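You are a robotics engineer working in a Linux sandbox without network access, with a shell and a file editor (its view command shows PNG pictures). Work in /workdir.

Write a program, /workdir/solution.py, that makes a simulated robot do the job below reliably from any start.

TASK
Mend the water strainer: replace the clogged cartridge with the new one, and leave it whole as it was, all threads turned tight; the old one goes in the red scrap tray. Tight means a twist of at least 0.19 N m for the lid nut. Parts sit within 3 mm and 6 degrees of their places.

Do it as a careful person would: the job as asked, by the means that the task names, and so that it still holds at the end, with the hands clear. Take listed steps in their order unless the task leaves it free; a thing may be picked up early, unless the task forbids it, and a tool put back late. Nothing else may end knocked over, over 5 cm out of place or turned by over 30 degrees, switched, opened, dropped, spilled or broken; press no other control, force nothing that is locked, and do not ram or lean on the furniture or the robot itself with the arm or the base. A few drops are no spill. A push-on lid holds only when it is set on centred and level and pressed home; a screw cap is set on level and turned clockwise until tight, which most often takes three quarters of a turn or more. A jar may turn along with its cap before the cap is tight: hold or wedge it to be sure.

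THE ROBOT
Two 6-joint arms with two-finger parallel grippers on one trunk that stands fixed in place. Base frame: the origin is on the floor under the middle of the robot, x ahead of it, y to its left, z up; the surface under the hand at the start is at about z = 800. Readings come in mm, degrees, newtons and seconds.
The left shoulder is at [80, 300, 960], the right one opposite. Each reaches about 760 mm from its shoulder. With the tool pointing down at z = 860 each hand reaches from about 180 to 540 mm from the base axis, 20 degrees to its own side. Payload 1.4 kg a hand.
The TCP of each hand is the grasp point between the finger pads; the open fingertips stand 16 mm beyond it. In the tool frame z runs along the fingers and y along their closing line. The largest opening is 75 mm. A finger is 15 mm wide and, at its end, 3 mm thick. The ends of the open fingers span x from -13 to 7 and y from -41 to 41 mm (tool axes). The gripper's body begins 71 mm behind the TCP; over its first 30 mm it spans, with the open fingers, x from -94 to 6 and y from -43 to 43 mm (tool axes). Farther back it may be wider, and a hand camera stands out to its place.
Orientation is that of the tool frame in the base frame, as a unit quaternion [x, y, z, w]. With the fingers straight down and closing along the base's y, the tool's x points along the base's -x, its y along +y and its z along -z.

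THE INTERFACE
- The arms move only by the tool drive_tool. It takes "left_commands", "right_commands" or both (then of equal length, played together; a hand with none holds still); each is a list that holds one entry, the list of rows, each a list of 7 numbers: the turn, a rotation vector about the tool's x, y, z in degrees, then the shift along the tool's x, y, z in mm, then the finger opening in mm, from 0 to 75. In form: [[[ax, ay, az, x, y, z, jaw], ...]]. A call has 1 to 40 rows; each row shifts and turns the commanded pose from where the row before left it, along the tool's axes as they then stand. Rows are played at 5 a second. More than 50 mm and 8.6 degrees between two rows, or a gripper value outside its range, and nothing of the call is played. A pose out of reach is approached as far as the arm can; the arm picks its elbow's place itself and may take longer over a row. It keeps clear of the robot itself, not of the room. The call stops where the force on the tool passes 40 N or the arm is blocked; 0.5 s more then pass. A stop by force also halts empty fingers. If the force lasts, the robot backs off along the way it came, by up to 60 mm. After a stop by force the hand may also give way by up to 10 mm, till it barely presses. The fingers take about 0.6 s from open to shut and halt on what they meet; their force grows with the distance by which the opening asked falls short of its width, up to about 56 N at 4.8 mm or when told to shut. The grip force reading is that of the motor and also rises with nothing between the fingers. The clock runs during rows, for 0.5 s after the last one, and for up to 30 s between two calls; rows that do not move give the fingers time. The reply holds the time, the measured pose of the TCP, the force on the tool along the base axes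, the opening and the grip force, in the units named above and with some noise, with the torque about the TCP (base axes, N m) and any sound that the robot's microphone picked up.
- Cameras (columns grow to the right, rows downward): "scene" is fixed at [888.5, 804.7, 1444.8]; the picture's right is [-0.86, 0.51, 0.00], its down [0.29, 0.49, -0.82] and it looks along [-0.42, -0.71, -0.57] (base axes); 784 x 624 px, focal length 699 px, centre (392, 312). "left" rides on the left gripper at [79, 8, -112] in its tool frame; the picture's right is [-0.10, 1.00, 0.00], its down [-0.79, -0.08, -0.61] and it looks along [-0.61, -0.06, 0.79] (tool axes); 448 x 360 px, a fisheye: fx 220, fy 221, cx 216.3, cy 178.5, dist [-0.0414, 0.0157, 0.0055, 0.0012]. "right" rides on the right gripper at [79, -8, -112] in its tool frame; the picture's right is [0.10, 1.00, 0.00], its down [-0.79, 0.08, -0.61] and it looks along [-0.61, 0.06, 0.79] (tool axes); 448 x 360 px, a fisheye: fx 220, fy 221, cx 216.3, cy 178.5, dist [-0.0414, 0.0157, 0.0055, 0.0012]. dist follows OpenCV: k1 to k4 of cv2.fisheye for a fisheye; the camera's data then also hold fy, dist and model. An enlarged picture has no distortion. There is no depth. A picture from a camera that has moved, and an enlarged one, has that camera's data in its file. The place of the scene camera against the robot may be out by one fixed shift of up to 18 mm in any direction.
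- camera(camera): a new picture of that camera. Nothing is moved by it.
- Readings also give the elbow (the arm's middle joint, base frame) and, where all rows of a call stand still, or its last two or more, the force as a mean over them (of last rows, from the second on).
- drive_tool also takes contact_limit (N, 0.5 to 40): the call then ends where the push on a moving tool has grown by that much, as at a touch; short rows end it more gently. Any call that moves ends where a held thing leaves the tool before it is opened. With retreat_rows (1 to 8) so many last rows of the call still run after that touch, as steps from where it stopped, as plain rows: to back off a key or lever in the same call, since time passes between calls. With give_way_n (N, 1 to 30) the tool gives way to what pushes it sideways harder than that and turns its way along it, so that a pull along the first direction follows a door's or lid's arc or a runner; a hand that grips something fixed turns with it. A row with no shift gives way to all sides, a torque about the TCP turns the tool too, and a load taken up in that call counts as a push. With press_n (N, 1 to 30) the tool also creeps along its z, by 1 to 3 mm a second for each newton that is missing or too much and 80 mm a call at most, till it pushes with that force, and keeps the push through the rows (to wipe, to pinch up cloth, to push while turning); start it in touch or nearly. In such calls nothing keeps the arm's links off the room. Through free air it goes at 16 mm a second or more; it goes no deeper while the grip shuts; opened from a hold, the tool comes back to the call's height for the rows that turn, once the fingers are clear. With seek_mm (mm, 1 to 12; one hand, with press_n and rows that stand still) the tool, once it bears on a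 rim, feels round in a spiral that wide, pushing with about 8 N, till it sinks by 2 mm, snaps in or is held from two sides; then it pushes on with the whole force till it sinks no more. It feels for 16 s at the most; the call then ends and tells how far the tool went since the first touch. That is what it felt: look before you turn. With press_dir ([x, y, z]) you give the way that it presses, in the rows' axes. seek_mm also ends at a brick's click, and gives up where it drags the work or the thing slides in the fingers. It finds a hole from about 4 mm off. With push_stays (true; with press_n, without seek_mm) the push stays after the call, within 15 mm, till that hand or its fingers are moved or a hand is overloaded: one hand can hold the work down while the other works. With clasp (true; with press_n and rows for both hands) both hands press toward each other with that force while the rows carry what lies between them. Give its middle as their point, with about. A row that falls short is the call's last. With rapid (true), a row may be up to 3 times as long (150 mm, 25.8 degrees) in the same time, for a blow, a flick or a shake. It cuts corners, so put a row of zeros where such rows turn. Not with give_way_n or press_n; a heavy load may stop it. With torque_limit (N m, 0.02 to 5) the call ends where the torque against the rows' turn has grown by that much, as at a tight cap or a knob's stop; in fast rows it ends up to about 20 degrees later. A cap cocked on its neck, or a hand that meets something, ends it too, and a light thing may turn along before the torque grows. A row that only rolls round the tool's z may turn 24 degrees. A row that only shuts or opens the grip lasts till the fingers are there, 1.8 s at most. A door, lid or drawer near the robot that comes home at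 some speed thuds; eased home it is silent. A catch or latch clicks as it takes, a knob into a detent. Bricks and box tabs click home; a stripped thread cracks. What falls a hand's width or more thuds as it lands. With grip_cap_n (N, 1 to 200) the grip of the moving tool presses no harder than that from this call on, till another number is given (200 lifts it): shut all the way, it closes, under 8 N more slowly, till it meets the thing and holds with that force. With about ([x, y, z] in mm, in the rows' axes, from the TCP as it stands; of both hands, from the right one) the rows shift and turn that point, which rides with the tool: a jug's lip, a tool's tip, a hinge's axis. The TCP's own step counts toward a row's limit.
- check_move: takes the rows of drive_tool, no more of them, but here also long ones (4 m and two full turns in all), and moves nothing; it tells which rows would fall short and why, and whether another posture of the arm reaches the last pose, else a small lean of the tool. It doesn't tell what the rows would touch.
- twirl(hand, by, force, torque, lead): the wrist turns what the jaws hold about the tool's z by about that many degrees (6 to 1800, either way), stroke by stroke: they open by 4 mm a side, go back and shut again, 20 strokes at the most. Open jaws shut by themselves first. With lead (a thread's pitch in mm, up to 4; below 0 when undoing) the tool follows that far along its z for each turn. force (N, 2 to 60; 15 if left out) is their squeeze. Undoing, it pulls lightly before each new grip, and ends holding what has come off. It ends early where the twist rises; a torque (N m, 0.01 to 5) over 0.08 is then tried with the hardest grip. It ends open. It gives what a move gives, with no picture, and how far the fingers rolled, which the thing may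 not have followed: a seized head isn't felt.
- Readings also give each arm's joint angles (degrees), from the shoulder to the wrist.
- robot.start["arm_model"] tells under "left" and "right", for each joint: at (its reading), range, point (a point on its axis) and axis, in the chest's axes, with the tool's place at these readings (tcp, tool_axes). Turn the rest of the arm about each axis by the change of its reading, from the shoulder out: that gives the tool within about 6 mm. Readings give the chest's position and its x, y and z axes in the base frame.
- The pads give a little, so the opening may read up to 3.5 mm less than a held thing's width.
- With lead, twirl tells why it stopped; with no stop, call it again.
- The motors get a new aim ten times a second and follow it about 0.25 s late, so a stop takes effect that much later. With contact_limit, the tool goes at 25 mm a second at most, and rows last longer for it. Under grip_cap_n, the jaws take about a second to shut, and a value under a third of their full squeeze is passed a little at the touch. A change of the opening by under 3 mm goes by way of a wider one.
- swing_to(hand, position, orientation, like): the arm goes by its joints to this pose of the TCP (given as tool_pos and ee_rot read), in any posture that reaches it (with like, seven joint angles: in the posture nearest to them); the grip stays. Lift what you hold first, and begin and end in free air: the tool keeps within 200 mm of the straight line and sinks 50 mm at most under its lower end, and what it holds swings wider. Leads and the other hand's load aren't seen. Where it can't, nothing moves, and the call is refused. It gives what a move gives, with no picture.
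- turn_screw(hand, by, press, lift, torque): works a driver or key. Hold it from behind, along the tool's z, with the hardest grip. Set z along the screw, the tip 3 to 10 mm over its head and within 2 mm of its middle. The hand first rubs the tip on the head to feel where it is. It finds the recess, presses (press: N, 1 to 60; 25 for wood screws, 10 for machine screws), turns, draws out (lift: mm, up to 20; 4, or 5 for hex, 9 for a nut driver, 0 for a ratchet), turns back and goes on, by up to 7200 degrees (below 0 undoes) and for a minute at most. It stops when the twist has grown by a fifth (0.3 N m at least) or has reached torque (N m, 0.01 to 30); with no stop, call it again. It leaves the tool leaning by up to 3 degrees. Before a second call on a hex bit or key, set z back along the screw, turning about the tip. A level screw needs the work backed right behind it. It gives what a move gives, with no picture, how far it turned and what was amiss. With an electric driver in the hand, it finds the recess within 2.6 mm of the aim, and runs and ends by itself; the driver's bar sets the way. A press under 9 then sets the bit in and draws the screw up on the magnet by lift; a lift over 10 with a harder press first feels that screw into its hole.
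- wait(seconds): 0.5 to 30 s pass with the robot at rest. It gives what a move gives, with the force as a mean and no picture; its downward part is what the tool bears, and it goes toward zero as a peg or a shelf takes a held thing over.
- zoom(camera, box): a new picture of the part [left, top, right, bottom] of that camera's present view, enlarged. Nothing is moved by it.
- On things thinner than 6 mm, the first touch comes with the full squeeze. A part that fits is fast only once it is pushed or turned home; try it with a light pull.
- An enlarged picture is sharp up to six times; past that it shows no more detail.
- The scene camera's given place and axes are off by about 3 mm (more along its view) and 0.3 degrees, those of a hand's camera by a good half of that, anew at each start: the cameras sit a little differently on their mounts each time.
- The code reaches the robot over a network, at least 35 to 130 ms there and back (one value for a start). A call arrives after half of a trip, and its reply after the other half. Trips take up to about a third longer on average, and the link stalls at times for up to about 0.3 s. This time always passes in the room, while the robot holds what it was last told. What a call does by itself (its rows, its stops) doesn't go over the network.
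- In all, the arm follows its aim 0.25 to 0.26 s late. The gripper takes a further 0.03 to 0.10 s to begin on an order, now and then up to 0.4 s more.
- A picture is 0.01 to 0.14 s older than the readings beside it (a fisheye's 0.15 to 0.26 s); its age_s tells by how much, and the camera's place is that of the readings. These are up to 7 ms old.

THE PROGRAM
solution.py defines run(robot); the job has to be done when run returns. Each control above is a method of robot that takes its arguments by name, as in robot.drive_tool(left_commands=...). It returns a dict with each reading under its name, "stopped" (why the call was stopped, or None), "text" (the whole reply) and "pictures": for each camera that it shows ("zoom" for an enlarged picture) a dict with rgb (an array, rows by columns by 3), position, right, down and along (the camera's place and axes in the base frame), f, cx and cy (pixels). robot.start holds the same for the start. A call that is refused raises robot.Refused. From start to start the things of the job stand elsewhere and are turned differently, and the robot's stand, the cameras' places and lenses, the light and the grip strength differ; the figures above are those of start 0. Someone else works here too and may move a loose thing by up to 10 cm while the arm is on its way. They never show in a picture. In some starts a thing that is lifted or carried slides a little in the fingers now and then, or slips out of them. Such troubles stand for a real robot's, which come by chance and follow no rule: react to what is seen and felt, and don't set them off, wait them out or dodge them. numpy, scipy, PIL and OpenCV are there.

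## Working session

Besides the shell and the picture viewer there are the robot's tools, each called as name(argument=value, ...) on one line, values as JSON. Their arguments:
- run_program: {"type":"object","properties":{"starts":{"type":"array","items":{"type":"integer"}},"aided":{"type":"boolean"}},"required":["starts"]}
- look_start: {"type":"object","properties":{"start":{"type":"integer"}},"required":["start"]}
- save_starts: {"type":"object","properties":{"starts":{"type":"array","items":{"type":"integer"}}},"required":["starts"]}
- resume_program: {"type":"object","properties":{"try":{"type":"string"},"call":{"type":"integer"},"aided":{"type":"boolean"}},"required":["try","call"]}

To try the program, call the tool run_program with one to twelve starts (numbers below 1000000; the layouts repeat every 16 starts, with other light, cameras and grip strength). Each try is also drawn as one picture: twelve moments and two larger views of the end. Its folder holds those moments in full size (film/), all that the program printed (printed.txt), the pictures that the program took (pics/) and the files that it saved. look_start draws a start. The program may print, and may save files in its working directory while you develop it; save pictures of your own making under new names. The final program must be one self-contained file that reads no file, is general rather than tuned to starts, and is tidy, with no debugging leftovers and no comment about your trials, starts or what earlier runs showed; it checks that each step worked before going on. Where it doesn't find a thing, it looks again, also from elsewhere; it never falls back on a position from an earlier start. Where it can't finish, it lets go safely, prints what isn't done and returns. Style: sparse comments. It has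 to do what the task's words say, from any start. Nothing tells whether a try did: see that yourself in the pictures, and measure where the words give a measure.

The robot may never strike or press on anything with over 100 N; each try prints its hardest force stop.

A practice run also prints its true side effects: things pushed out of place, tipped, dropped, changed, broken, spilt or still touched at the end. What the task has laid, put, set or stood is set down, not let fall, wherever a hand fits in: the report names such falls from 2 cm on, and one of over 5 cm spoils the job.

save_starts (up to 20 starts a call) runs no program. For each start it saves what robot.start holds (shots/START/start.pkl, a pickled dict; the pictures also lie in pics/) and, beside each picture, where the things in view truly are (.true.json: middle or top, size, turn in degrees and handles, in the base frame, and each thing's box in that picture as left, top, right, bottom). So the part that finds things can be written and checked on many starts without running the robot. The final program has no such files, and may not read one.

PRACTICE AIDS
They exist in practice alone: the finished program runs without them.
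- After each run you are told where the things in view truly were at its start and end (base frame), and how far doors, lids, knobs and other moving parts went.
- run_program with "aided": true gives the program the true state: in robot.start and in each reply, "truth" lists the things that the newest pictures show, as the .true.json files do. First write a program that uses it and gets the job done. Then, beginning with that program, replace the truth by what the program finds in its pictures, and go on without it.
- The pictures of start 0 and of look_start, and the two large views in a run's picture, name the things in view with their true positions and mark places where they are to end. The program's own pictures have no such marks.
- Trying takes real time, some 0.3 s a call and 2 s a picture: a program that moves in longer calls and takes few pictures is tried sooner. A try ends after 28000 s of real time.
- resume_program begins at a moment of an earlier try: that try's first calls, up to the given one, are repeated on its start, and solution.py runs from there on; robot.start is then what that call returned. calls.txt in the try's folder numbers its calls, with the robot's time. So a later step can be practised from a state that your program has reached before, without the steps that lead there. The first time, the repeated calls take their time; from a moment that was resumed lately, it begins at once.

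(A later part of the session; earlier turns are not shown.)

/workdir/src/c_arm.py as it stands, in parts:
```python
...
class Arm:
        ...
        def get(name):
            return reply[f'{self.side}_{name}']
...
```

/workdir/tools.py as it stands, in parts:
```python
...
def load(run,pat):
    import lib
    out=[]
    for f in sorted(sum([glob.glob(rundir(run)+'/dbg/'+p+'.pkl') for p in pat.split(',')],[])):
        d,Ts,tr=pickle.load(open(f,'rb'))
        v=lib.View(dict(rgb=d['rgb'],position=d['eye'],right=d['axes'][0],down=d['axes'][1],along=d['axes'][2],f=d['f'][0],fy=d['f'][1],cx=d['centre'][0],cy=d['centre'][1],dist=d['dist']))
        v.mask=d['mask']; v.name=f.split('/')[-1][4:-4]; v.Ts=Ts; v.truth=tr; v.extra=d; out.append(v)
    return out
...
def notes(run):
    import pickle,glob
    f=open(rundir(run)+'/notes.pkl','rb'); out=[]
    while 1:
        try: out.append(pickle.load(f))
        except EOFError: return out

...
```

```bash
cd /workdir && ls -la src src_v22 src_v24 src_v17 | cut -c24-; wc -l src/*.py solution.py; ls runs | wc -l; ls runs/024_start35/dbg | wc -l; ls runs/023_start3 runs/022_start3 | head; ls shots | wc -l; ls shots/0; grep -c at_cells solution.py src/*.py
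```

```text
nt  4096 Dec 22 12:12 .
nt  4096 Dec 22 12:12 ..
nt  3519 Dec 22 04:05 a_geom.py
nt 18793 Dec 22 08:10 b_vision.py
nt 13682 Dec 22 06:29 c_arm.py
nt 44683 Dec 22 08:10 d_job.py
nt  3429 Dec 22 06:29 dev.py
nt    40 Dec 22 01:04 e_all.py
nt   742 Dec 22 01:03 e_survey.py
nt  1524 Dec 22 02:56 e_x4.py
nt  2097 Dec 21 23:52 x1.py
nt  2727 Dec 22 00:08 x2.py
nt  5238 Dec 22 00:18 x3.py



nt 4096 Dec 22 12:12 .
nt 4096 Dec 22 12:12 ..



nt 4096 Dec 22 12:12 .
nt 4096 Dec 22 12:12 ..



nt 4096 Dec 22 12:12 .
nt 4096 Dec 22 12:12 ..
   122 src/a_geom.py
   430 src/b_vision.py
   273 src/c_arm.py
   930 src/d_job.py
    54 src/dev.py
     1 src/e_all.py
    14 src/e_survey.py
    23 src/e_x4.py
    37 src/x1.py
    48 src/x2.py
    81 src/x3.py
  1861 solution.py
  3874 total
100
0
runs/022_start3:
dbg

runs/023_start3:
dbg
32
pics
start.pkl
solution.py:4
src/a_geom.py:0
src/b_vision.py:1
src/c_arm.py:0
src/d_job.py:3
src/dev.py:0
src/e_all.py:0
src/e_survey.py:0
src/e_x4.py:0
src/x1.py:0
src/x2.py:0
src/x3.py:0
```

```bash
cd /workdir && cat src/a_geom.py src/b_vision.py src/c_arm.py src/dev.py src/d_job.py > /tmp/head.py && n=$(wc -l < /tmp/head.py) && head -n $n solution.py | cmp - /tmp/head.py && echo same && tail -n +$((n+1)) solution.py > src/e_x6.py && wc -l src/e_x6.py && cp src/{a_geom,b_vision,c_arm,d_job,dev,e_all,e_x6}.py src_v24/ && ls src_v24 && ls runs/* -d | tail -3 && ls shots/0/pics && cat sheet.py | head -20
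cat > t28.py <<'E'
import sys,glob,pickle
last=None
for f in sorted(glob.glob('runs/%s/dbg/*.pkl'%sys.argv[1])):
    d,_,T=pickle.load(open(f,'rb'))
    o=T.get(sys.argv[2])
    if o is not None:
        s=(list(o['centre']),o['yaw'])
        if s!=last: print(f.split('/')[-1],s); last=s
E
cat > t17.py <<'E'
import sys,numpy as np
from tools import notes
np.set_printoptions(linewidth=220,suppress=True,precision=2)
a,b=int(sys.argv[2]),int(sys.argv[3])
for n in notes(sys.argv[1]):
    if a<=n['call']<=b: print(n['call'],n['who'][-2:],'q',n['q'][1:4],'dq',n['q']-n['q0'],'aim-q',(n['aims'][-1]-n['q'])[:4],'F',n['force'],'up',n['up'][1:3].round(1),'dn',n['down'][1:3].round(1))
E
cat > twist.py <<'E'
import re,glob,sys
for d in sorted(glob.glob('/workdir/runs/%s_*'%sys.argv[1])):
    t=open(d+'/out.txt').read(); out=[]
    for sec in re.split(r'===== ',t):
        if sec.startswith('screw on'):
            L=[l for l in sec.split('\n') if ' stroke ' in l]
            tq=[float(re.findall(r'\[([^\]]*)\]',l)[3].split()[-1]) for l in L]
            if len(tq)>7: out.append('idle %.0f last %s'%(sorted(tq[:7])[3],[int(v) for v in tq[-5:]]))
    print(d[-8:],out)
E
```

```text
same
52 src/e_x6.py
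a_geom.py
b_vision.py
c_arm.py
d_job.py
dev.py
e_all.py
e_x6.py
runs/024_start47
runs/024_start49
runs/024_start50
000_left.json
000_left.png
000_left.true.json
000_right.json
000_right.png
000_right.true.json
000_scene.json
000_scene.png
000_scene.true.json
import sys,glob,cv2
from tools import *
# sheet.py run pattern size cols [slice]
d=sys.argv[1]
if d=='last': d=sorted(glob.glob('/workdir/runs/*'))[-1]
elif not d.startswith('/'): d=rundir(d)
f=sorted(sum([glob.glob(d+'/'+(p if '/' in p else 'dbg/'+p+'.jpg')) for p in sys.argv[2].split(',')],[]))
if len(sys.argv)>5: f=eval('f['+sys.argv[5]+']')
s=int(sys.argv[3]);ims=[cv2.imread(x)[...,::-1] for x in f]
save('/workdir/v/a.png',tile([cv2.resize(i,(s,s*i.shape[0]//i.shape[1]),interpolation=cv2.INTER_AREA) for i in ims],int(sys.argv[4])));print(len(f))
```

run_program(starts=[51,52,58,60,62,48,53,61], aided=true)

```text
start 51: the program ran to its end; ended at 480 s after 338 calls; force stops 0; side effects: none; picture: runs/025_start51/film.png
truly, at the start (base frame, mm): strainer body middle [450.0, -50.0, 830.0], turned -91.0 degrees; new cartridge middle [527.0, -233.0, 825.0], turned -114.0 degrees; strainer lid middle [450.0, -50.0, 854.0], turned -91.0 degrees; lid nut middle [451.0, 6.0, 858.0], turned -91.0 degrees; lid nut middle [448.0, -106.0, 858.0], turned -91.0 degrees; red scrap tray top [435.0, 131.0, 804.0], turned -89.0 degrees; strainer leaflet middle [401.0, 443.0, 933.0], turned -89.0 degrees; scrap tray middle [435.0, 131.0, 815.0], turned -89.0 degrees; spares board middle [396.0, -315.0, 810.0], turned -90.0 degrees; x-ray lamp middle [564.0, -550.0, 885.0], turned -90.0 degrees; right shutter lamp middle [549.0, -626.0, 885.0], turned -90.0 degrees; yellow sample pin middle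 [598.0, 207.0, 831.0], turned -90.0 degrees; white sample pin middle [590.0, 184.0, 831.0], turned -90.0 degrees; green sample pin middle [620.0, 279.0, 831.0], turned -90.0 degrees; left shutter lamp middle [602.0, -473.0, 885.0], turned -90.0 degrees; silver sample puck middle [620.0, 300.0, 812.0], turned -90.0 degrees
truly, at the end (base frame, mm): strainer body middle [450.0, -50.0, 830.0], turned -91.0 degrees; new cartridge middle [326.0, 67.0, 825.0], turned 33.0 degrees; strainer lid middle [450.0, -50.0, 854.0], turned -91.0 degrees; lid nut middle [451.0, 6.0, 858.0], turned -91.0 degrees; lid nut middle [333.0, -167.0, 810.0], turned -117.0 degrees; red scrap tray top [435.0, 131.0, 804.0], turned -89.0 degrees; strainer leaflet middle [401.0, 443.0, 933.0], turned -89.0 degrees; spares board middle [395.0, -315.0, 810.0], turned -90.0 degrees; scrap tray middle [435.0, 131.0, 815.0], turned -89.0 degrees; left shutter lamp middle [602.0, -473.0, 885.0], turned -90.0 degrees; x-ray lamp middle [564.0, -550.0, 885.0], turned -90.0 degrees; white sample pin middle [590.0, 184.0, 831.0], turned -90.0 degrees; yellow sample pin middle [598.0, 207.0, 831.0], turned -90.0 degrees; tool head middle [605.0, -254.0, 825.0], turned 147.0 degrees; green sample pin middle [620.0, 279.0, 831.0], turned -90.0 degrees; table top drawer middle [436.0, 425.0, 646.0], slid to 0.0 (shut 0.0, open 340.0)
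truly, parts that move: table top drawer slides from 0 (shut) to 340 (open) mm: 0 at the start, 0 to 0 on the way, 0 at the end; right shutter button slides from 0 (shut) to 3 (open) mm: -0 at the start, -0 to -0 on the way, -0 at the end; left shutter button slides from 0 (shut) to 3 (open) mm: -0 at the start, -0 to -0 on the way, -0 at the end; scan button slides from 0 (shut) to 3 (open) mm: -0 at the start, -0 to -0 on the way, -0 at the end; voltage dial turns from 0 (shut) to 270 (open) degrees: 270 at the start, 270 to 270 on the way, 270 at the end; left mirror knob turns from -150 (shut) to 150 (open) degrees: 0 at the start, 0 to 0 on the way, 0 at the end
Stopped: there is no room on the bench for a nut. Not done: restore nut, drop nut on lid, restore nut, drop new, restore new.
While clearing away: there is no room on the bench for a nut
While clearing away: there is no room on the bench for a nut

start 52: the program ran to its end; ended at 653 s after 682 calls; force stops 0; side effects: none; picture: runs/025_start52/film.png
truly, at the start (base frame, mm): strainer body middle [462.0, -107.0, 830.0], turned -99.0 degrees; new cartridge middle [312.0, -47.0, 825.0], turned -160.0 degrees; strainer lid middle [462.0, -107.0, 854.0], turned -99.0 degrees; lid nut middle [470.0, -52.0, 858.0], turned -99.0 degrees; lid nut middle [453.0, -162.0, 858.0], turned -99.0 degrees; red scrap tray top [371.0, 102.0, 804.0], turned -97.0 degrees; strainer leaflet middle [361.0, 402.0, 933.0], turned -96.0 degrees; scrap tray middle [371.0, 102.0, 815.0], turned -97.0 degrees; spares board middle [392.0, -352.0, 810.0], turned -89.0 degrees; x-ray lamp middle [513.0, -600.0, 885.0], turned -90.0 degrees; green sample pin middle [570.0, 229.0, 831.0], turned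 -90.0 degrees; left shutter lamp middle [552.0, -523.0, 885.0], turned -90.0 degrees; silver sample puck middle [570.0, 250.0, 812.0], turned -90.0 degrees; yellow sample pin middle [548.0, 157.0, 831.0], turned -90.0 degrees; right shutter lamp middle [498.0, -676.0, 885.0], turned -90.0 degrees; white sample pin middle [540.0, 133.0, 831.0], turned -90.0 degrees
truly, at the end (base frame, mm): strainer body middle [462.0, -107.0, 830.0], turned -99.0 degrees; new cartridge middle [378.0, -16.0, 816.0], turned -128.0 degrees; strainer lid middle [462.0, -107.0, 854.0], turned -99.0 degrees; lid nut middle [470.0, -52.0, 858.0], turned -99.0 degrees; lid nut middle [453.0, -162.0, 858.0], turned -99.0 degrees; red scrap tray top [371.0, 102.0, 804.0], turned -97.0 degrees; strainer leaflet middle [361.0, 402.0, 933.0], turned -96.0 degrees; spares board middle [392.0, -352.0, 810.0], turned -89.0 degrees; scrap tray middle [371.0, 102.0, 815.0], turned -97.0 degrees; tool head middle [555.0, -304.0, 825.0], turned 147.0 degrees; left shutter lamp middle [552.0, -523.0, 885.0], turned -90.0 degrees; x-ray lamp middle [513.0, -600.0, 885.0], turned -90.0 degrees; green sample pin middle [570.0, 229.0, 831.0], turned -90.0 degrees; yellow sample pin middle [548.0, 157.0, 831.0], turned -90.0 degrees; white sample pin middle [540.0, 133.0, 831.0], turned -90.0 degrees; silver sample puck middle [570.0, 250.0, 812.0], turned -90.0 degrees
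truly, parts that move: table top drawer slides from 0 (shut) to 340 (open) mm: 0 at the start, 0 to 0 on the way, 0 at the end; right shutter button slides from 0 (shut) to 3 (open) mm: -0 at the start, -0 to -0 on the way, -0 at the end; left shutter button slides from 0 (shut) to 3 (open) mm: -0 at the start, -0 to -0 on the way, -0 at the end; scan button slides from 0 (shut) to 3 (open) mm: -0 at the start, -0 to -0 on the way, -0 at the end
Stopped: the new cartridge is not where it was. Not done: restore new, take off the first nut, tumble nut, restore nut, drop nut on lid, restore nut, drop new, restore new.

start 58: the program ran to its end; ended at 627 s after 419 calls; force stops 0; side effects: none; picture: runs/025_start58/film.png
truly, at the start (base frame, mm): strainer body middle [460.0, 116.0, 830.0], turned -103.0 degrees; new cartridge middle [478.0, -31.0, 825.0], turned -51.0 degrees; strainer lid middle [460.0, 116.0, 854.0], turned -103.0 degrees; lid nut middle [472.0, 171.0, 858.0], turned -103.0 degrees; lid nut middle [447.0, 62.0, 858.0], turned -103.0 degrees; red scrap tray top [389.0, 300.0, 804.0], turned -93.0 degrees; x-ray lamp middle [514.0, -400.0, 885.0], turned -90.0 degrees; left shutter lamp middle [552.0, -323.0, 885.0], turned -90.0 degrees; spares board middle [409.0, -156.0, 810.0], turned -89.0 degrees; right shutter lamp middle [499.0, -476.0, 885.0], turned -90.0 degrees; scrap tray middle [389.0, 300.0, 815.0], turned -93.0 degrees; left mirror knob middle [640.0, -337.0, 1039.0], turned to 0.0 degrees (shut -150.0, open 150.0); tool head middle [555.0, -104.0, 825.0], turned 147.0 degrees; small spot lamp middle [548.0, -615.0, 943.0], turned -90.0 degrees; white sample pin middle [540.0, 334.0, 831.0], turned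 -90.0 degrees; red sample pin middle [560.0, 319.0, 831.0], turned -90.0 degrees
truly, at the end (base frame, mm): strainer body middle [459.0, 116.0, 830.0], turned -103.0 degrees; new cartridge middle [346.0, 18.0, 825.0], turned -141.0 degrees; strainer lid middle [459.0, 116.0, 854.0], turned -103.0 degrees; lid nut middle [472.0, 171.0, 858.0], turned -103.0 degrees; lid nut middle [272.0, 57.0, 808.0], turned -49.0 degrees; red scrap tray top [389.0, 300.0, 804.0], turned -93.0 degrees; scrap tray middle [389.0, 300.0, 815.0], turned -93.0 degrees; x-ray lamp middle [514.0, -400.0, 885.0], turned -90.0 degrees; right shutter lamp middle [498.0, -476.0, 885.0], turned -90.0 degrees; spares board middle [409.0, -156.0, 810.0], turned -89.0 degrees; left shutter lamp middle [552.0, -323.0, 885.0], turned -90.0 degrees; white sample pin middle [540.0, 334.0, 831.0], turned -90.0 degrees; strainer leaflet middle [363.0, 619.0, 933.0], turned -87.0 degrees; yellow sample pin middle [548.0, 357.0, 831.0], turned -90.0 degrees; red sample pin middle [560.0, 319.0, 831.0], turned -90.0 degrees; red sample puck middle [560.0, 340.0, 812.0], turned -90.0 degrees
truly, parts that move: left mirror knob turns from -150 (shut) to 150 (open) degrees: 0 at the start, 0 to 0 on the way, 0 at the end; scan button slides from 0 (shut) to 3 (open) mm: -0 at the start, -0 to -0 on the way, -0 at the end; right shutter button slides from 0 (shut) to 3 (open) mm: -0 at the start, -0 to -0 on the way, -0 at the end; left shutter button slides from 0 (shut) to 3 (open) mm: -0 at the start, -0 to -0 on the way, -0 at the end; cold stream switch turns from 0 (shut) to 90 (open) degrees: 90 at the start, 90 to 90 on the way, 90 at the end
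The strainer is mended.

start 60: the program ran to its end; ended at 707 s after 443 calls; force stops 0; side effects: none; picture: runs/025_start60/film.png
truly, at the start (base frame, mm): strainer body middle [470.0, 17.0, 830.0], turned -124.0 degrees; new cartridge middle [477.0, -264.0, 825.0], turned -174.0 degrees; strainer lid middle [470.0, 17.0, 854.0], turned -124.0 degrees; lid nut middle [501.0, 63.0, 858.0], turned -124.0 degrees; lid nut middle [438.0, -29.0, 858.0], turned -124.0 degrees; red scrap tray top [399.0, 200.0, 804.0], turned -95.0 degrees; spares board middle [334.0, -199.0, 810.0], turned -92.0 degrees; scrap tray middle [399.0, 200.0, 815.0], turned -95.0 degrees; left shutter lamp middle [552.0, -423.0, 885.0], turned -90.0 degrees; x-ray lamp middle [514.0, -500.0, 885.0], turned -90.0 degrees; tool head middle [555.0, -204.0, 825.0], turned 147.0 degrees; right shutter lamp middle [499.0, -576.0, 885.0], turned -90.0 degrees; left mirror knob middle [640.0, -437.0, 1039.0], turned to 0.0 degrees (shut -150.0, open 150.0); white sample pin middle [540.0, 234.0, 831.0], turned -90.0 degrees; red sample pin middle [560.0, 219.0, 831.0], turned -90.0 degrees; yellow sample pin middle [548.0, 257.0, 831.0], turned -90.0 degrees
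truly, at the end (base frame, mm): strainer body middle [470.0, 17.0, 830.0], turned -124.0 degrees; new cartridge middle [317.0, -45.0, 825.0], turned 97.0 degrees; strainer lid middle [470.0, 17.0, 854.0], turned -124.0 degrees; lid nut middle [501.0, 63.0, 858.0], turned -124.0 degrees; lid nut middle [476.0, -161.0, 808.0], turned 78.0 degrees; red scrap tray top [399.0, 200.0, 804.0], turned -95.0 degrees; spares board middle [334.0, -199.0, 810.0], turned -92.0 degrees; strainer leaflet middle [351.0, 498.0, 933.0], turned -94.0 degrees; scrap tray middle [399.0, 200.0, 815.0], turned -95.0 degrees; left shutter lamp middle [552.0, -423.0, 885.0], turned -90.0 degrees; x-ray lamp middle [514.0, -500.0, 885.0], turned -90.0 degrees; right shutter lamp middle [499.0, -576.0, 885.0], turned -90.0 degrees; white sample pin middle [540.0, 234.0, 831.0], turned -90.0 degrees; yellow sample pin middle [548.0, 257.0, 831.0], turned -90.0 degrees; tool head middle [555.0, -204.0, 825.0], turned 147.0 degrees; red sample pin middle [560.0, 219.0, 831.0], turned -90.0 degrees
truly, parts that move: left mirror knob turns from -150 (shut) to 150 (open) degrees: 0 at the start, 0 to 0 on the way, 0 at the end; right shutter button slides from 0 (shut) to 3 (open) mm: -0 at the start, -0 to -0 on the way, -0 at the end; left shutter button slides from 0 (shut) to 3 (open) mm: -0 at the start, -0 to -0 on the way, -0 at the end; scan button slides from 0 (shut) to 3 (open) mm: -0 at the start, -0 to -0 on the way, -0 at the end; voltage dial turns from 0 (shut) to 270 (open) degrees: 270 at the start, 270 to 270 on the way, 270 at the end; cold stream switch turns from 0 (shut) to 90 (open) degrees: 90 at the start, 90 to 90 on the way, 90 at the end
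The strainer is mended.

start 62: the program ran to its end; ended at 191 s after 170 calls; force stops 0; side effects: none; picture: runs/025_start62/film.png
truly, at the start (base frame, mm): strainer body middle [375.0, 6.0, 830.0], turned -107.0 degrees; new cartridge middle [464.0, 20.0, 825.0], turned 3.0 degrees; strainer lid middle [375.0, 6.0, 854.0], turned -107.0 degrees; lid nut middle [392.0, 60.0, 858.0], turned -107.0 degrees; lid nut middle [359.0, -47.0, 858.0], turned -107.0 degrees; red scrap tray top [341.0, 218.0, 804.0], turned -91.0 degrees; spares board middle [383.0, -274.0, 810.0], turned -103.0 degrees; left shutter lamp middle [552.0, -423.0, 885.0], turned -90.0 degrees; tool head middle [555.0, -204.0, 825.0], turned 147.0 degrees; scrap tray middle [341.0, 218.0, 815.0], turned -91.0 degrees; x-ray lamp middle [514.0, -500.0, 885.0], turned -90.0 degrees; right shutter lamp middle [499.0, -576.0, 885.0], turned -90.0 degrees; left mirror knob middle [640.0, -437.0, 1039.0], turned to 0.0 degrees (shut -150.0, open 150.0); white sample pin middle [540.0, 234.0, 831.0], turned -90.0 degrees; yellow sample pin middle [548.0, 257.0, 831.0], turned -90.0 degrees; red sample pin middle [560.0, 219.0, 831.0], turned -90.0 degrees
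truly, at the end (base frame, mm): strainer body middle [375.0, 6.0, 830.0], turned -107.0 degrees; new cartridge middle [378.0, -142.0, 816.0], turned -60.0 degrees; strainer lid middle [375.0, 6.0, 854.0], turned -107.0 degrees; lid nut middle [392.0, 60.0, 858.0], turned -107.0 degrees; lid nut middle [359.0, -47.0, 858.0], turned -107.0 degrees; red scrap tray top [341.0, 218.0, 804.0], turned -91.0 degrees; spares board middle [383.0, -274.0, 810.0], turned -103.0 degrees; scrap tray middle [341.0, 218.0, 815.0], turned -91.0 degrees; strainer leaflet middle [371.0, 513.0, 933.0], turned -91.0 degrees; left shutter lamp middle [552.0, -423.0, 885.0], turned -90.0 degrees; x-ray lamp middle [514.0, -500.0, 885.0], turned -90.0 degrees; right shutter lamp middle [499.0, -576.0, 885.0], turned -90.0 degrees; white sample pin middle [540.0, 234.0, 831.0], turned -90.0 degrees; yellow sample pin middle [548.0, 257.0, 831.0], turned -90.0 degrees; tool head middle [555.0, -204.0, 825.0], turned 147.0 degrees; red sample pin middle [560.0, 219.0, 831.0], turned -90.0 degrees
truly, parts that move: left mirror knob turns from -150 (shut) to 150 (open) degrees: 0 at the start, 0 to 0 on the way, 0 at the end; right shutter button slides from 0 (shut) to 3 (open) mm: -0 at the start, -0 to -0 on the way, -0 at the end; left shutter button slides from 0 (shut) to 3 (open) mm: -0 at the start, -0 to -0 on the way, -0 at the end; scan button slides from 0 (shut) to 3 (open) mm: -0 at the start, -0 to -0 on the way, -0 at the end
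Stopped: there is no room on the bench for the new cartridge. Not done: restore new, take off the first nut, tumble nut, restore nut, drop nut on lid, restore nut, drop new, restore new.
While clearing away: there is no room on the bench for the new cartridge
While clearing away: there is no room on the bench for the new cartridge

start 48: the program ran to its end; ended at 213 s after 188 calls; force stops 0; side effects: none; picture: runs/025_start48/film.png
truly, at the start (base frame, mm): strainer body middle [378.0, -104.0, 830.0], turned -77.0 degrees; new cartridge middle [478.0, -89.0, 825.0], turned 152.0 degrees; strainer lid middle [378.0, -104.0, 854.0], turned -77.0 degrees; lid nut middle [365.0, -50.0, 858.0], turned -77.0 degrees; lid nut middle [391.0, -159.0, 858.0], turned -77.0 degrees; red scrap tray top [418.0, 113.0, 804.0], turned -89.0 degrees; strainer leaflet middle [383.0, 401.0, 933.0], turned -91.0 degrees; scrap tray middle [418.0, 113.0, 815.0], turned -89.0 degrees; spares board middle [395.0, -372.0, 810.0], turned -101.0 degrees; green sample pin middle [570.0, 229.0, 831.0], turned -90.0 degrees; silver sample puck middle [570.0, 250.0, 812.0], turned -90.0 degrees; yellow sample pin middle [548.0, 157.0, 831.0], turned -90.0 degrees; white sample pin middle [540.0, 134.0, 831.0], turned -90.0 degrees; yellow sample pin middle [590.0, 244.0, 831.0], turned -90.0 degrees; tool head middle [555.0, -304.0, 825.0], turned 147.0 degrees; green sample pin middle [572.0, 157.0, 831.0], turned -90.0 degrees
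truly, at the end (base frame, mm): strainer body middle [378.0, -104.0, 830.0], turned -77.0 degrees; new cartridge middle [337.0, -169.0, 828.0], turned 134.0 degrees; strainer lid middle [378.0, -104.0, 854.0], turned -77.0 degrees; lid nut middle [365.0, -50.0, 858.0], turned -77.0 degrees; lid nut middle [391.0, -159.0, 858.0], turned -77.0 degrees; red scrap tray top [418.0, 113.0, 804.0], turned -89.0 degrees; strainer leaflet middle [383.0, 401.0, 933.0], turned -91.0 degrees; spares board middle [395.0, -372.0, 810.0], turned -101.0 degrees; scrap tray middle [418.0, 113.0, 815.0], turned -89.0 degrees; tool head middle [555.0, -304.0, 825.0], turned 147.0 degrees; left shutter lamp middle [552.0, -523.0, 885.0], turned -90.0 degrees; x-ray lamp middle [514.0, -600.0, 885.0], turned -90.0 degrees; green sample pin middle [570.0, 229.0, 831.0], turned -90.0 degrees; yellow sample pin middle [548.0, 157.0, 831.0], turned -90.0 degrees; white sample pin middle [540.0, 134.0, 831.0], turned -90.0 degrees; silver sample puck middle [570.0, 250.0, 812.0], turned -90.0 degrees
truly, parts that move: table top drawer slides from 0 (shut) to 340 (open) mm: 0 at the start, 0 to 0 on the way, 0 at the end; right shutter button slides from 0 (shut) to 3 (open) mm: -0 at the start, -0 to -0 on the way, -0 at the end; left shutter button slides from 0 (shut) to 3 (open) mm: -0 at the start, -0 to -0 on the way, -0 at the end; scan button slides from 0 (shut) to 3 (open) mm: -0 at the start, -0 to -0 on the way, -0 at the end; left mirror knob turns from -150 (shut) to 150 (open) degrees: 0 at the start, 0 to 0 on the way, 0 at the end
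Stopped: there is no room on the bench for the new cartridge. Not done: restore new, take off the first nut, tumble nut, restore nut, drop nut on lid, restore nut, drop new, restore new.
While clearing away: there is no room on the bench for the new cartridge
While clearing away: there is no room on the bench for the new cartridge

start 53: the program ran to its end; ended at 792 s after 685 calls; force stops 0; side effects: none; picture: runs/025_start53/film.png
truly, at the start (base frame, mm): strainer body middle [443.0, 91.0, 830.0], turned -103.0 degrees; new cartridge middle [317.0, 32.0, 825.0], turned 155.0 degrees; strainer lid middle [443.0, 91.0, 854.0], turned -103.0 degrees; lid nut middle [455.0, 145.0, 858.0], turned -103.0 degrees; lid nut middle [430.0, 36.0, 858.0], turned -103.0 degrees; red scrap tray top [406.0, 288.0, 804.0], turned -100.0 degrees; spares board middle [398.0, -171.0, 810.0], turned -85.0 degrees; x-ray lamp middle [514.0, -400.0, 885.0], turned -90.0 degrees; left shutter lamp middle [552.0, -323.0, 885.0], turned -90.0 degrees; right shutter lamp middle [499.0, -476.0, 885.0], turned -90.0 degrees; scrap tray middle [406.0, 288.0, 815.0], turned -100.0 degrees; tool head middle [555.0, -104.0, 825.0], turned 147.0 degrees; left mirror knob middle [640.0, -337.0, 1039.0], turned to 0.0 degrees (shut -150.0, open 150.0); white sample pin middle [540.0, 334.0, 831.0], turned -90.0 degrees; yellow sample pin middle [548.0, 357.0, 831.0], turned -90.0 degrees; red sample pin middle [560.0, 319.0, 831.0], turned -90.0 degrees
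truly, at the end (base frame, mm): strainer body middle [443.0, 91.0, 830.0], turned -103.0 degrees; new cartridge middle [387.0, -327.0, 816.0], turned 5.0 degrees; strainer lid middle [443.0, 91.0, 854.0], turned -103.0 degrees; lid nut middle [455.0, 145.0, 858.0], turned -103.0 degrees; lid nut middle [347.0, 37.0, 808.0], turned -97.0 degrees; red scrap tray top [406.0, 288.0, 804.0], turned -100.0 degrees; scrap tray middle [406.0, 288.0, 815.0], turned -100.0 degrees; x-ray lamp middle [514.0, -400.0, 885.0], turned -90.0 degrees; spares board middle [398.0, -171.0, 810.0], turned -85.0 degrees; right shutter lamp middle [499.0, -476.0, 885.0], turned -90.0 degrees; left shutter lamp middle [552.0, -323.0, 885.0], turned -90.0 degrees; white sample pin middle [540.0, 334.0, 831.0], turned -90.0 degrees; strainer leaflet middle [371.0, 614.0, 933.0], turned -90.0 degrees; yellow sample pin middle [548.0, 357.0, 831.0], turned -90.0 degrees; red sample pin middle [560.0, 319.0, 831.0], turned -90.0 degrees; red sample puck middle [560.0, 340.0, 812.0], turned -90.0 degrees
truly, parts that move: left mirror knob turns from -150 (shut) to 150 (open) degrees: 0 at the start, 0 to 0 on the way, 0 at the end; scan button slides from 0 (shut) to 3 (open) mm: -0 at the start, -0 to -0 on the way, -0 at the end; right shutter button slides from 0 (shut) to 3 (open) mm: -0 at the start, -0 to -0 on the way, -0 at the end; left shutter button slides from 0 (shut) to 3 (open) mm: -0 at the start, -0 to -0 on the way, -0 at the end; voltage dial turns from 0 (shut) to 270 (open) degrees: 270 at the start, 270 to 270 on the way, 270 at the end; cold stream switch turns from 0 (shut) to 90 (open) degrees: 90 at the start, 90 to 90 on the way, 90 at the end; right mirror knob turns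 from -150 (shut) to 150 (open) degrees: 40 at the start, 40 to 40 on the way, 40 at the end
Stopped: the new cartridge is not where it was. Not done: restore new.

start 61: the program ran to its end; ended at 1357 s after 1060 calls; force stops 2, the hardest at 42 N; side effects: left lamp tipped; xray lamp tipped; left lamp was pushed out of place; xray lamp was pushed out of place; picture: runs/025_start61/film.png
truly, at the start (base frame, mm): strainer body middle [472.0, 77.0, 830.0], turned -120.0 degrees; new cartridge middle [392.0, -111.0, 831.0], turned -97.0 degrees; strainer lid middle [472.0, 77.0, 854.0], turned -120.0 degrees; lid nut middle [500.0, 126.0, 858.0], turned -120.0 degrees; lid nut middle [444.0, 29.0, 858.0], turned -120.0 degrees; red scrap tray top [369.0, 265.0, 804.0], turned -104.0 degrees; spares board middle [340.0, -165.0, 810.0], turned -97.0 degrees; left shutter lamp middle [552.0, -373.0, 885.0], turned -90.0 degrees; x-ray lamp middle [514.0, -450.0, 885.0], turned -90.0 degrees; right shutter lamp middle [499.0, -526.0, 885.0], turned -90.0 degrees; tool head middle [555.0, -154.0, 825.0], turned 147.0 degrees; scrap tray middle [369.0, 265.0, 815.0], turned -104.0 degrees; left mirror knob middle [640.0, -387.0, 1039.0], turned to 0.0 degrees (shut -150.0, open 150.0); white sample pin middle [540.0, 284.0, 831.0], turned -90.0 degrees; red sample pin middle [560.0, 269.0, 831.0], turned -90.0 degrees; yellow sample pin middle [548.0, 307.0, 831.0], turned -90.0 degrees
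truly, at the end (base frame, mm): strainer body middle [472.0, 77.0, 830.0], turned -120.0 degrees; new cartridge middle [334.0, 8.0, 825.0], turned 71.0 degrees; strainer lid middle [472.0, 77.0, 854.0], turned -120.0 degrees; lid nut middle [500.0, 126.0, 858.0], turned -120.0 degrees; lid nut middle [429.0, -316.0, 813.0], turned 178.0 degrees; red scrap tray top [369.0, 265.0, 804.0], turned -104.0 degrees; scrap tray middle [369.0, 265.0, 815.0], turned -104.0 degrees; spares board middle [351.0, -161.0, 810.0], turned -94.0 degrees; strainer leaflet middle [344.0, 570.0, 933.0], turned -91.0 degrees; right shutter lamp middle [498.0, -528.0, 885.0], turned -90.0 degrees; white sample pin middle [540.0, 284.0, 831.0], turned -90.0 degrees; yellow sample pin middle [548.0, 307.0, 831.0], turned -90.0 degrees; red sample pin middle [560.0, 269.0, 831.0], turned -90.0 degrees; x-ray lamp middle [556.0, -458.0, 852.0], turned -134.0 degrees; left shutter lamp middle [556.0, -443.0, 823.0], turned 9.0 degrees; red sample puck middle [560.0, 290.0, 812.0], turned -90.0 degrees
truly, parts that move: left mirror knob turns from -150 (shut) to 150 (open) degrees: 0 at the start, 0 to 0 on the way, 0 at the end; right shutter button slides from 0 (shut) to 3 (open) mm: -0 at the start, -0 to -0 on the way, -0 at the end; scan button slides from 0 (shut) to 3 (open) mm: -0 at the start, -0 to -0 on the way, -0 at the end; left shutter button slides from 0 (shut) to 3 (open) mm: -0 at the start, -0 to -0 on the way, -0 at the end; right mirror knob turns from -150 (shut) to 150 (open) degrees: 40 at the start, 40 to 40 on the way, 40 at the end
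Stopped: a nut is not to be seen. Not done: restore nut, drop nut on lid, restore nut, drop new, restore new.
```

```bash
cd /workdir; show(){ echo "---- $1"; grep -E '=====|TROUBLE|STOP|LOST|FOUND|SOUND|spot .*(True|False)|set |pick|TUMBLED|RESTORED' runs/025_start$1/out.txt | cut -c1-135 | uniq -f1 | sed -n "$2"; }; show 61 '3,60p'; show 52 '3,16p'; show 53 '/drop new/,+16p'
```

```text
---- 61
[27|27] ===== tumble new
[28|27] pick the new cartridge 360 38 0
[40|41] spot the new cartridge 286 [ 300. -315.] -60 True
[44|53] set [ 299.7 -315.   798.1] [ 300. -315.  800.] [-0.1 -0.6  1.4]
[49|58] TUMBLED 270 artridge [312, -313, 816] y-155 t90
[49|58] ===== restore new
[49|58] pick the new cartridge 0 30 -60
[52|65] pick the new cartridge 90 10 -61
[63|80] spot the new cartridge 90 [ 450.  -327.5] -80 True
[67|94] set [ 450.8 -329.   800.3] [ 450.  -327.5  800. ] [0.3 0.  1.4]
[72|99] pick the new cartridge 90 38 -79
[84|121] spot the new cartridge 16 [ 337.5 -327.5] -70 False
[88|135] set [ 336.6 -327.1  801. ] [ 337.5 -327.5  800. ] [ 0.3 -0.3  1.9]
[93|140] pick the new cartridge 0 30 -30
[108|164] set [321.3  13.3 800.6] [322.5  12.5 800. ] [-0.4  0.5  2.4]
[113|169] RESTORED 0 artridge [334, 8, 825] y71 t0
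[113|169] ===== take off the first nut
[179|300] set [264.7  60.8 799.3] [267.5  57.5 800. ] [ 0.6 -0.1  5.3]
[184|305] ===== tumble nut
[186|309] pick a nut 360 38 25
[196|323] spot a nut 286 [ 425. -315.] -80 True
[203|352] set [ 492.7 -339.6  844. ] [ 425. -315.  800.] [-11.9   6.   17.2]
[203|352] TROUBLE Trouble('something is in the way of a nut') set_down:1416 < park:1478 < f:1833 < g:1824
[208|359] ===== restore nut
[208|359] spot a nut 286 [ 450. -465.] 90 True
[215|384] set [ 447.9 -467.8  833.1] [ 450. -465.  800.] [-5.5  2.7 18.4]
[215|384] TROUBLE Trouble('something is in the way of a nut') set_down:1416 < park:1478 < fetch:1373 < f:1849
[234|410] TROUBLE Trouble('there is no room on the bench for a nut') park:1476 < fetch:1373 < f:1849
[236|410] spot a nut 286 [ 425.  -327.5] -80 True
[239|421] set [ 423.7 -326.6  801.2] [ 425.  -327.5  800. ] [ 0.3 -0.5  2. ]
[297|470] FOUND a nut 40 [ 419.  -319.   800.2] 15 lid nut [432, -315, 813] y6 t90 | lid nut [500, 126, 858] y-120 t0 | lid nut [432, -
[298|478] pick a nut 40 10 -72
[353|524] FOUND a nut 40 [ 419.9 -324.9  800.1] 14 lid nut [432, -315, 813] y6 t90 | lid nut [500, 126, 858] y-120 t0 | lid nut [432, -
[354|532] pick a nut 40 10 -72
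[409|579] FOUND a nut 40 [ 418.9 -322.9  799.8] -34 lid nut [432, -315, 813] y6 t90 | lid nut [500, 126, 858] y-120 t0 | lid nut [432, 
[410|587] pick a nut 40 38 60
[419|590] FOUND a nut 90 [ 416.3 -336.5  800.9] 4 lid nut [432, -315, 813] y6 t90 | lid nut [500, 126, 858] y-120 t0 | lid nut [432, -3
[419|590] pick a nut 90 10 -81
[475|650] FOUND a nut 40 [ 418.5 -320.6  800.8] 1 lid nut [432, -315, 813] y6 t90 | lid nut [500, 126, 858] y-120 t0 | lid nut [432, -3
[476|657] pick a nut 40 10 -86
[531|707] FOUND a nut 40 [ 416.  -322.4  799.2] -33 lid nut [432, -315, 813] y6 t90 | lid nut [500, 126, 858] y-120 t0 | lid nut [432, 
[532|714] pick a nut 40 38 61
[534|718] TROUBLE Trouble('a nut is not where it was') pick:1354 < fetch:1370 < f:1849
[540|723] pick a nut 90 10 -80
[550|740] spot a nut 90 [ 312.5 -302.5] -70 True
[553|751] spot a nut 90 [ 312.5 -315. ] -70 True
[556|757] set [ 309.2 -314.2  800.8] [ 312.5 -315.   800. ] [-0.4 -0.2  5. ]
[568|762] FOUND a nut 90 [ 302.8 -315.7  800.7] 16 lid nut [317, -304, 813] y-161 t90 | lid nut [500, 126, 858] y-120 t0 | lid nut [317
[568|762] pick a nut 90 10 -70
[577|785] spot a nut 90 [ 437.5 -327.5] -80 True
[581|799] set [ 438.1 -328.6  800.1] [ 437.5 -327.5  800. ] [0.1 0.  1.4]
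[586|804] pick a nut 90 38 -80
[595|823] spot a nut 16 [ 362.5 -302.5] -70 False
[599|836] set [ 360.6 -302.3  799.4] [ 362.5 -302.5  800. ] [ 0.4 -0.1  1.9]
[604|841] pick a nut 0 15 0
[606|846] pick a nut 180 38 0
[630|889] STOP stopped in row 11 (right hand): the force on the tool passed its limit at 40 N (the readings are from after the stop); t
[630|889] TROUBLE Trouble('a move was stopped') play:675 < drive:689 < dip:725 < settle_on:1283 < pick:1356 < fetch:1370 < f:1849
---- 52
[19|20] ===== tumble new
[20|20] pick the new cartridge 360 38 25
[30|35] spot the new cartridge 286 [ 262.5 -127.5] -70 False
[37|51] set [ 250.  -125.2  801.5] [ 262.5 -127.5  800. ] [-3. -1.  4.]
[42|56] TUMBLED 270 artridge [253, -124, 816] y58 t90
[42|56] ===== restore new
[42|56] pick the new cartridge 0 10 45
[44|62] pick the new cartridge 90 10 -75
[52|77] spot the new cartridge 90 [375. -15.] -80 True
[56|91] set [374.1 -16.1 801.5] [375. -15. 800.] [-0.2  0.5  2.4]
[61|96] pick the new cartridge 90 38 -80
[80|118] FOUND the new cartridge 90 [371.5 -18.2 802.1] -128 artridge [378, -16, 816] y-128 t90 | lid nut [470, -52, 858] y-99 t0 | lid
[80|118] pick the new cartridge 90 38 -80
[98|135] FOUND the new cartridge 90 [371.  -18.1 802.4] -128 artridge [378, -16, 816] y-128 t90 | lid nut [470, -52, 858] y-99 t0 | lid
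---- 53
[309|432] ===== drop new
[309|432] pick the new cartridge 0 10 0
[323|449] TROUBLE Trouble('let fall') f:1845 < g:1824
[323|449] LOST the new cartridge [381.  105.7 856.8] artridge [351, 124, 816] y-122 t90 | lid nut [455, 145, 858] y-103 t0 | lid nut [3
[326|450] ===== restore new
[326|450] pick the new cartridge 0 10 15
[330|454] FOUND the new cartridge 90 [345.2 122.4 799.5] -122 artridge [351, 124, 816] y-122 t90 | lid nut [455, 145, 858] y-103 t0 | l
[331|458] pick the new cartridge 90 10 -88
[337|465] FOUND the new cartridge 90 [342.2 122.8 804. ] -122 artridge [351, 124, 816] y-122 t90 | lid nut [455, 145, 858] y-103 t0 | l
[340|473] pick the new cartridge 90 10 0
[350|486] spot the new cartridge 90 [325.  -27.5] 0 True
[353|492] set [326.  -25.9 800.9] [325.  -27.5 800. ] [ 0.  -0.5  1.8]
[359|501] pick the new cartridge 90 10 83
[367|515] spot the new cartridge 90 [ 387.5 -327.5] -80 True
[370|523] set [ 385.1 -326.9  800.8] [ 387.5 -327.5  800. ] [-0.1 -0.7  3.8]
[375|528] pick the new cartridge 90 38 -80
[387|537] FOUND the new cartridge 90 [ 379.2 -316.8  803.4] 5 artridge [387, -327, 816] y5 t90 | lid nut [455, 145, 858] y-103 t0 | lid
```

```bash
cd /workdir && sed -n '/^\[61|96\] pick/,+8p' runs/025_start52/out.txt | cut -c1-150;  sed -n '/^\[375|528\] pick/,+5p' runs/025_start53/out.txt | cut -c1-150; sed -n '/^\[196|323\] spot/,+8p' runs/025_start61/out.txt | cut -c1-150; python3 - <<'E'
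from tools import *
np.set_printoptions(linewidth=200,suppress=True,precision=1)
for n in notes('025_start61'):
    if 195<=n['call']<=203: print(n['call'],n['who'][-3:],'q0',n['q0'],'q',n['q'],'aim',n['aims'][-1],len(n['aims']))
E
python3 sheet.py 025_start52 '*_63_ex,*_65_ex' 330 4; cp v/a.png v/b.png; python3 sheet.py 025_start53 '*_377_ex,*_379_ex' 330 4; python3 -c "
import cv2,numpy as np
a,b=cv2.imread('v/b.png'),cv2.imread('v/a.png'); cv2.imwrite('v/a.png',np.hstack([a[:,:660],b[:,:660]]))"
```

```text
[61|96] pick the new cartridge 90 38 -80
[64|106]    examine the new cartridge 90 0.31 0.92 0.34 [-3.1 -2.5 -0.7  0.3  0.3 -0.1] [371.5 -17.1 801.3] -128 artridge [378, -16, 816] y-128 t90 | 
[66|108]    examine the new cartridge 0 0.27 0.00 0.00 [-17.2  14.3  -7.2  -0.4   0.2  -0. ] [354.2  -2.8 794.8] -128 artridge [378, -16, 816] y-128 t
[68|108]    examine the new cartridge 0 0.24 0.07 0.14 [ 6.7  3.7 -1.5 -0.2  0.1 -0. ] [344.2   6.2 800.5] -0 artridge [378, -16, 816] y-128 t90 | ner
[69|108]    examine the new cartridge 0 0.18 0.05 0.07 [22.5 -9.2  3.7 -0.1  0.2  0. ] [315.   -9.2 805.7] -0 artridge [378, -16, 816] y-128 t90 | ner
[70|108]    examine the new cartridge 90 0.25 0.23 0.00 [ -0.2   1.7  -0.2  -0.   -0.  -10.8] [442.3 -53.3 801.8] -11 artridge [378, -16, 816] y-128 t
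[71|108]    examine the new cartridge 90 0.08 0.10 0.05 [ 9.   6.6  0.4 -0.   0.   3.3] [294.   21.6 802.4] 3 artridge [378, -16, 816] y-128 t90 | ner
[72|108]    examine the new cartridge 0 0.21 0.00 0.00 [12.1 -4.5  6.9  0.  -0.1 -0. ] [397.1 -32.  808.9] -0 artridge [378, -16, 816] y-128 t90 | ner
[73|108]    examine the new cartridge 0 0.29 0.00 0.00 [-6.5  6.3  2.6 -0.2  0.3  0. ] [358.5  -6.2 804.6] -0 artridge [378, -16, 816] y-128 t90 | ner
[375|528] pick the new cartridge 90 38 -80
[378|537]    examine the new cartridge 0 0.28 0.00 0.00 [-6.  10.5 -7.7 -0.3  0.2 -0. ] [ 379.7 -317.   794.3] -175 artridge [387, -327, 816] y5 t90 |
[380|537]    examine the new cartridge 180 0.00 0.00 0.11 [ 0.8 -0.2  0.9  0.1 -0.  -0. ] [ 483.3 -275.2  802.9] -0 artridge [387, -327, 816] y5 t90 |
[381|537]    examine the new cartridge 90 0.00 0.13 0.12 [ 6.6 -0.9  0.8 -0.   0.  14.8] [ 464.1 -328.4  802.8] 15 artridge [387, -327, 816] y5 t90 | 
[382|537]    examine the new cartridge 90 0.24 0.57 0.00 [  1.7 -16.8   1.4   0.2   0.    5.4] [ 379.2 -316.8  803.4] 5 artridge [387, -327, 816] y5 t
[383|537]    examine the new cartridge 0 0.27 0.15 0.17 [-0.3  2.7  0.8 -0.1 -0.3  0. ] [ 447.2 -374.8  802.8] 0 artridge [387, -327, 816] y5 t90 | ne
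[196|323] spot a nut 286 [ 425. -315.] -80 True
[199|334] spot a nut 286 [ 425. -315.] -80 True
[203|352] set [ 492.7 -339.6  844. ] [ 425. -315.  800.] [-11.9   6.   17.2]
[203|352] TROUBLE Trouble('something is in the way of a nut') set_down:1416 < park:1478 < f:1833 < g:1824
[208|359] seek 0.84 [478.2  72.1 797. ] -120.8 0.7 ner body [472, 77, 830] y-120 t0
[208|359] ===== restore nut
[208|359] spot a nut 286 [ 450. -465.] 90 True
[211|370] spot a nut 286 [ 450. -465.] 90 True
[215|384] set [ 447.9 -467.8  833.1] [ 450. -465.  800.] [-5.5  2.7 18.4]
195 ['pick', 'shut_on', 'rest'] q0 [ 58.   20.3 124.   -2.6  71.3 -22.1] q [ 58.   20.3 124.   -2.6  71.3 -22.2] aim [ 58.   20.4 123.7  -2.5  71.3 -22.1] 1
196 ['rise', 'move', 'drive'] q0 [ 58.   20.3 124.   -2.6  71.3 -22.2] q [ 57.8  11.6 115.4  15.6  71.1 -22.4] aim [ 57.9  10.2 114.1  16.3  71.4 -22.2] 8
197 ['travel', 'move', 'drive'] q0 [ 57.8  11.6 115.4  15.6  71.1 -22.4] q [-0.8 20.5 96.8 48.6 89.1  2.1] aim [-1.3 21.5 95.4 49.8 88.5  2.7] 28
198 ['travel', 'move', 'drive'] q0 [-0.8 20.5 96.8 48.6 89.1  2.1] q [-19.8  40.2  79.5  71.2  59.2  57.2] aim [-20.6  41.6  81.6  73.4  57.9  57.9] 16
200 ['set_down', 'move', 'drive'] q0 [-19.8  40.2  79.5  71.2  59.2  57.2] q [-19.8  41.   82.9  55.7  59.   57. ] aim [-20.   49.1  87.7  60.1  57.8  57.2] 11
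201 ['set_down', 'dip', 'drive'] q0 [-19.8  41.   82.9  55.7  59.   57. ] q [-19.7  42.6  79.4  56.3  59.   57.3] aim [-19.9  49.8  82.9  55.9  59.   57.1] 17
202 ['set_down', 'dip', 'drive'] q0 [-19.7  42.6  79.4  56.3  59.   57.3] q [-19.7  43.4  79.1  56.1  58.9  57.7] aim [-19.8  52.1  82.9  56.6  59.   57.3] 18
203 ['set_down', 'dip', 'drive'] q0 [-19.7  43.4  79.1  56.1  58.9  57.7] q [-19.6  43.7  78.9  55.8  58.7  58.2] aim [-19.7  52.7  82.9  56.3  58.9  57.7] 18Traceback (most recent call last):
  File "/workdir/sheet.py", line 10, in <module>
    save('/workdir/v/a.png',tile([cv2.resize(i,(s,s*i.shape[0]//i.shape[1]),interpolation=cv2.INTER_AREA) for i in ims],int(sys.argv[4])));print(len(f))
                            ~~~~^^^^^^^^^^^^^^^^^^^^^^^^^^^^^^^^^^^^^^^^^^^^^^^^^^^^^^^^^^^^^^^^^^^^^^^^^^^^^^^^^^^^^^^^^^^^^^^^^^^^^^^^^
  File "/workdir/tools.py", line 11, in tile
    h=max(i.shape[0] for i in ims);w=max(i.shape[1] for i in ims)
ValueError: max() iterable argument is empty
Traceback (most recent call last):
  File "/workdir/sheet.py", line 10, in <module>
    save('/workdir/v/a.png',tile([cv2.resize(i,(s,s*i.shape[0]//i.shape[1]),interpolation=cv2.INTER_AREA) for i in ims],int(sys.argv[4])));print(len(f))
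                            ~~~~^^^^^^^^^^^^^^^^^^^^^^^^^^^^^^^^^^^^^^^^^^^^^^^^^^^^^^^^^^^^^^^^^^^^^^^^^^^^^^^^^^^^^^^^^^^^^^^^^^^^^^^^^
  File "/workdir/tools.py", line 11, in tile
    h=max(i.shape[0] for i in ims);w=max(i.shape[1] for i in ims)
ValueError: max() iterable argument is empty
```

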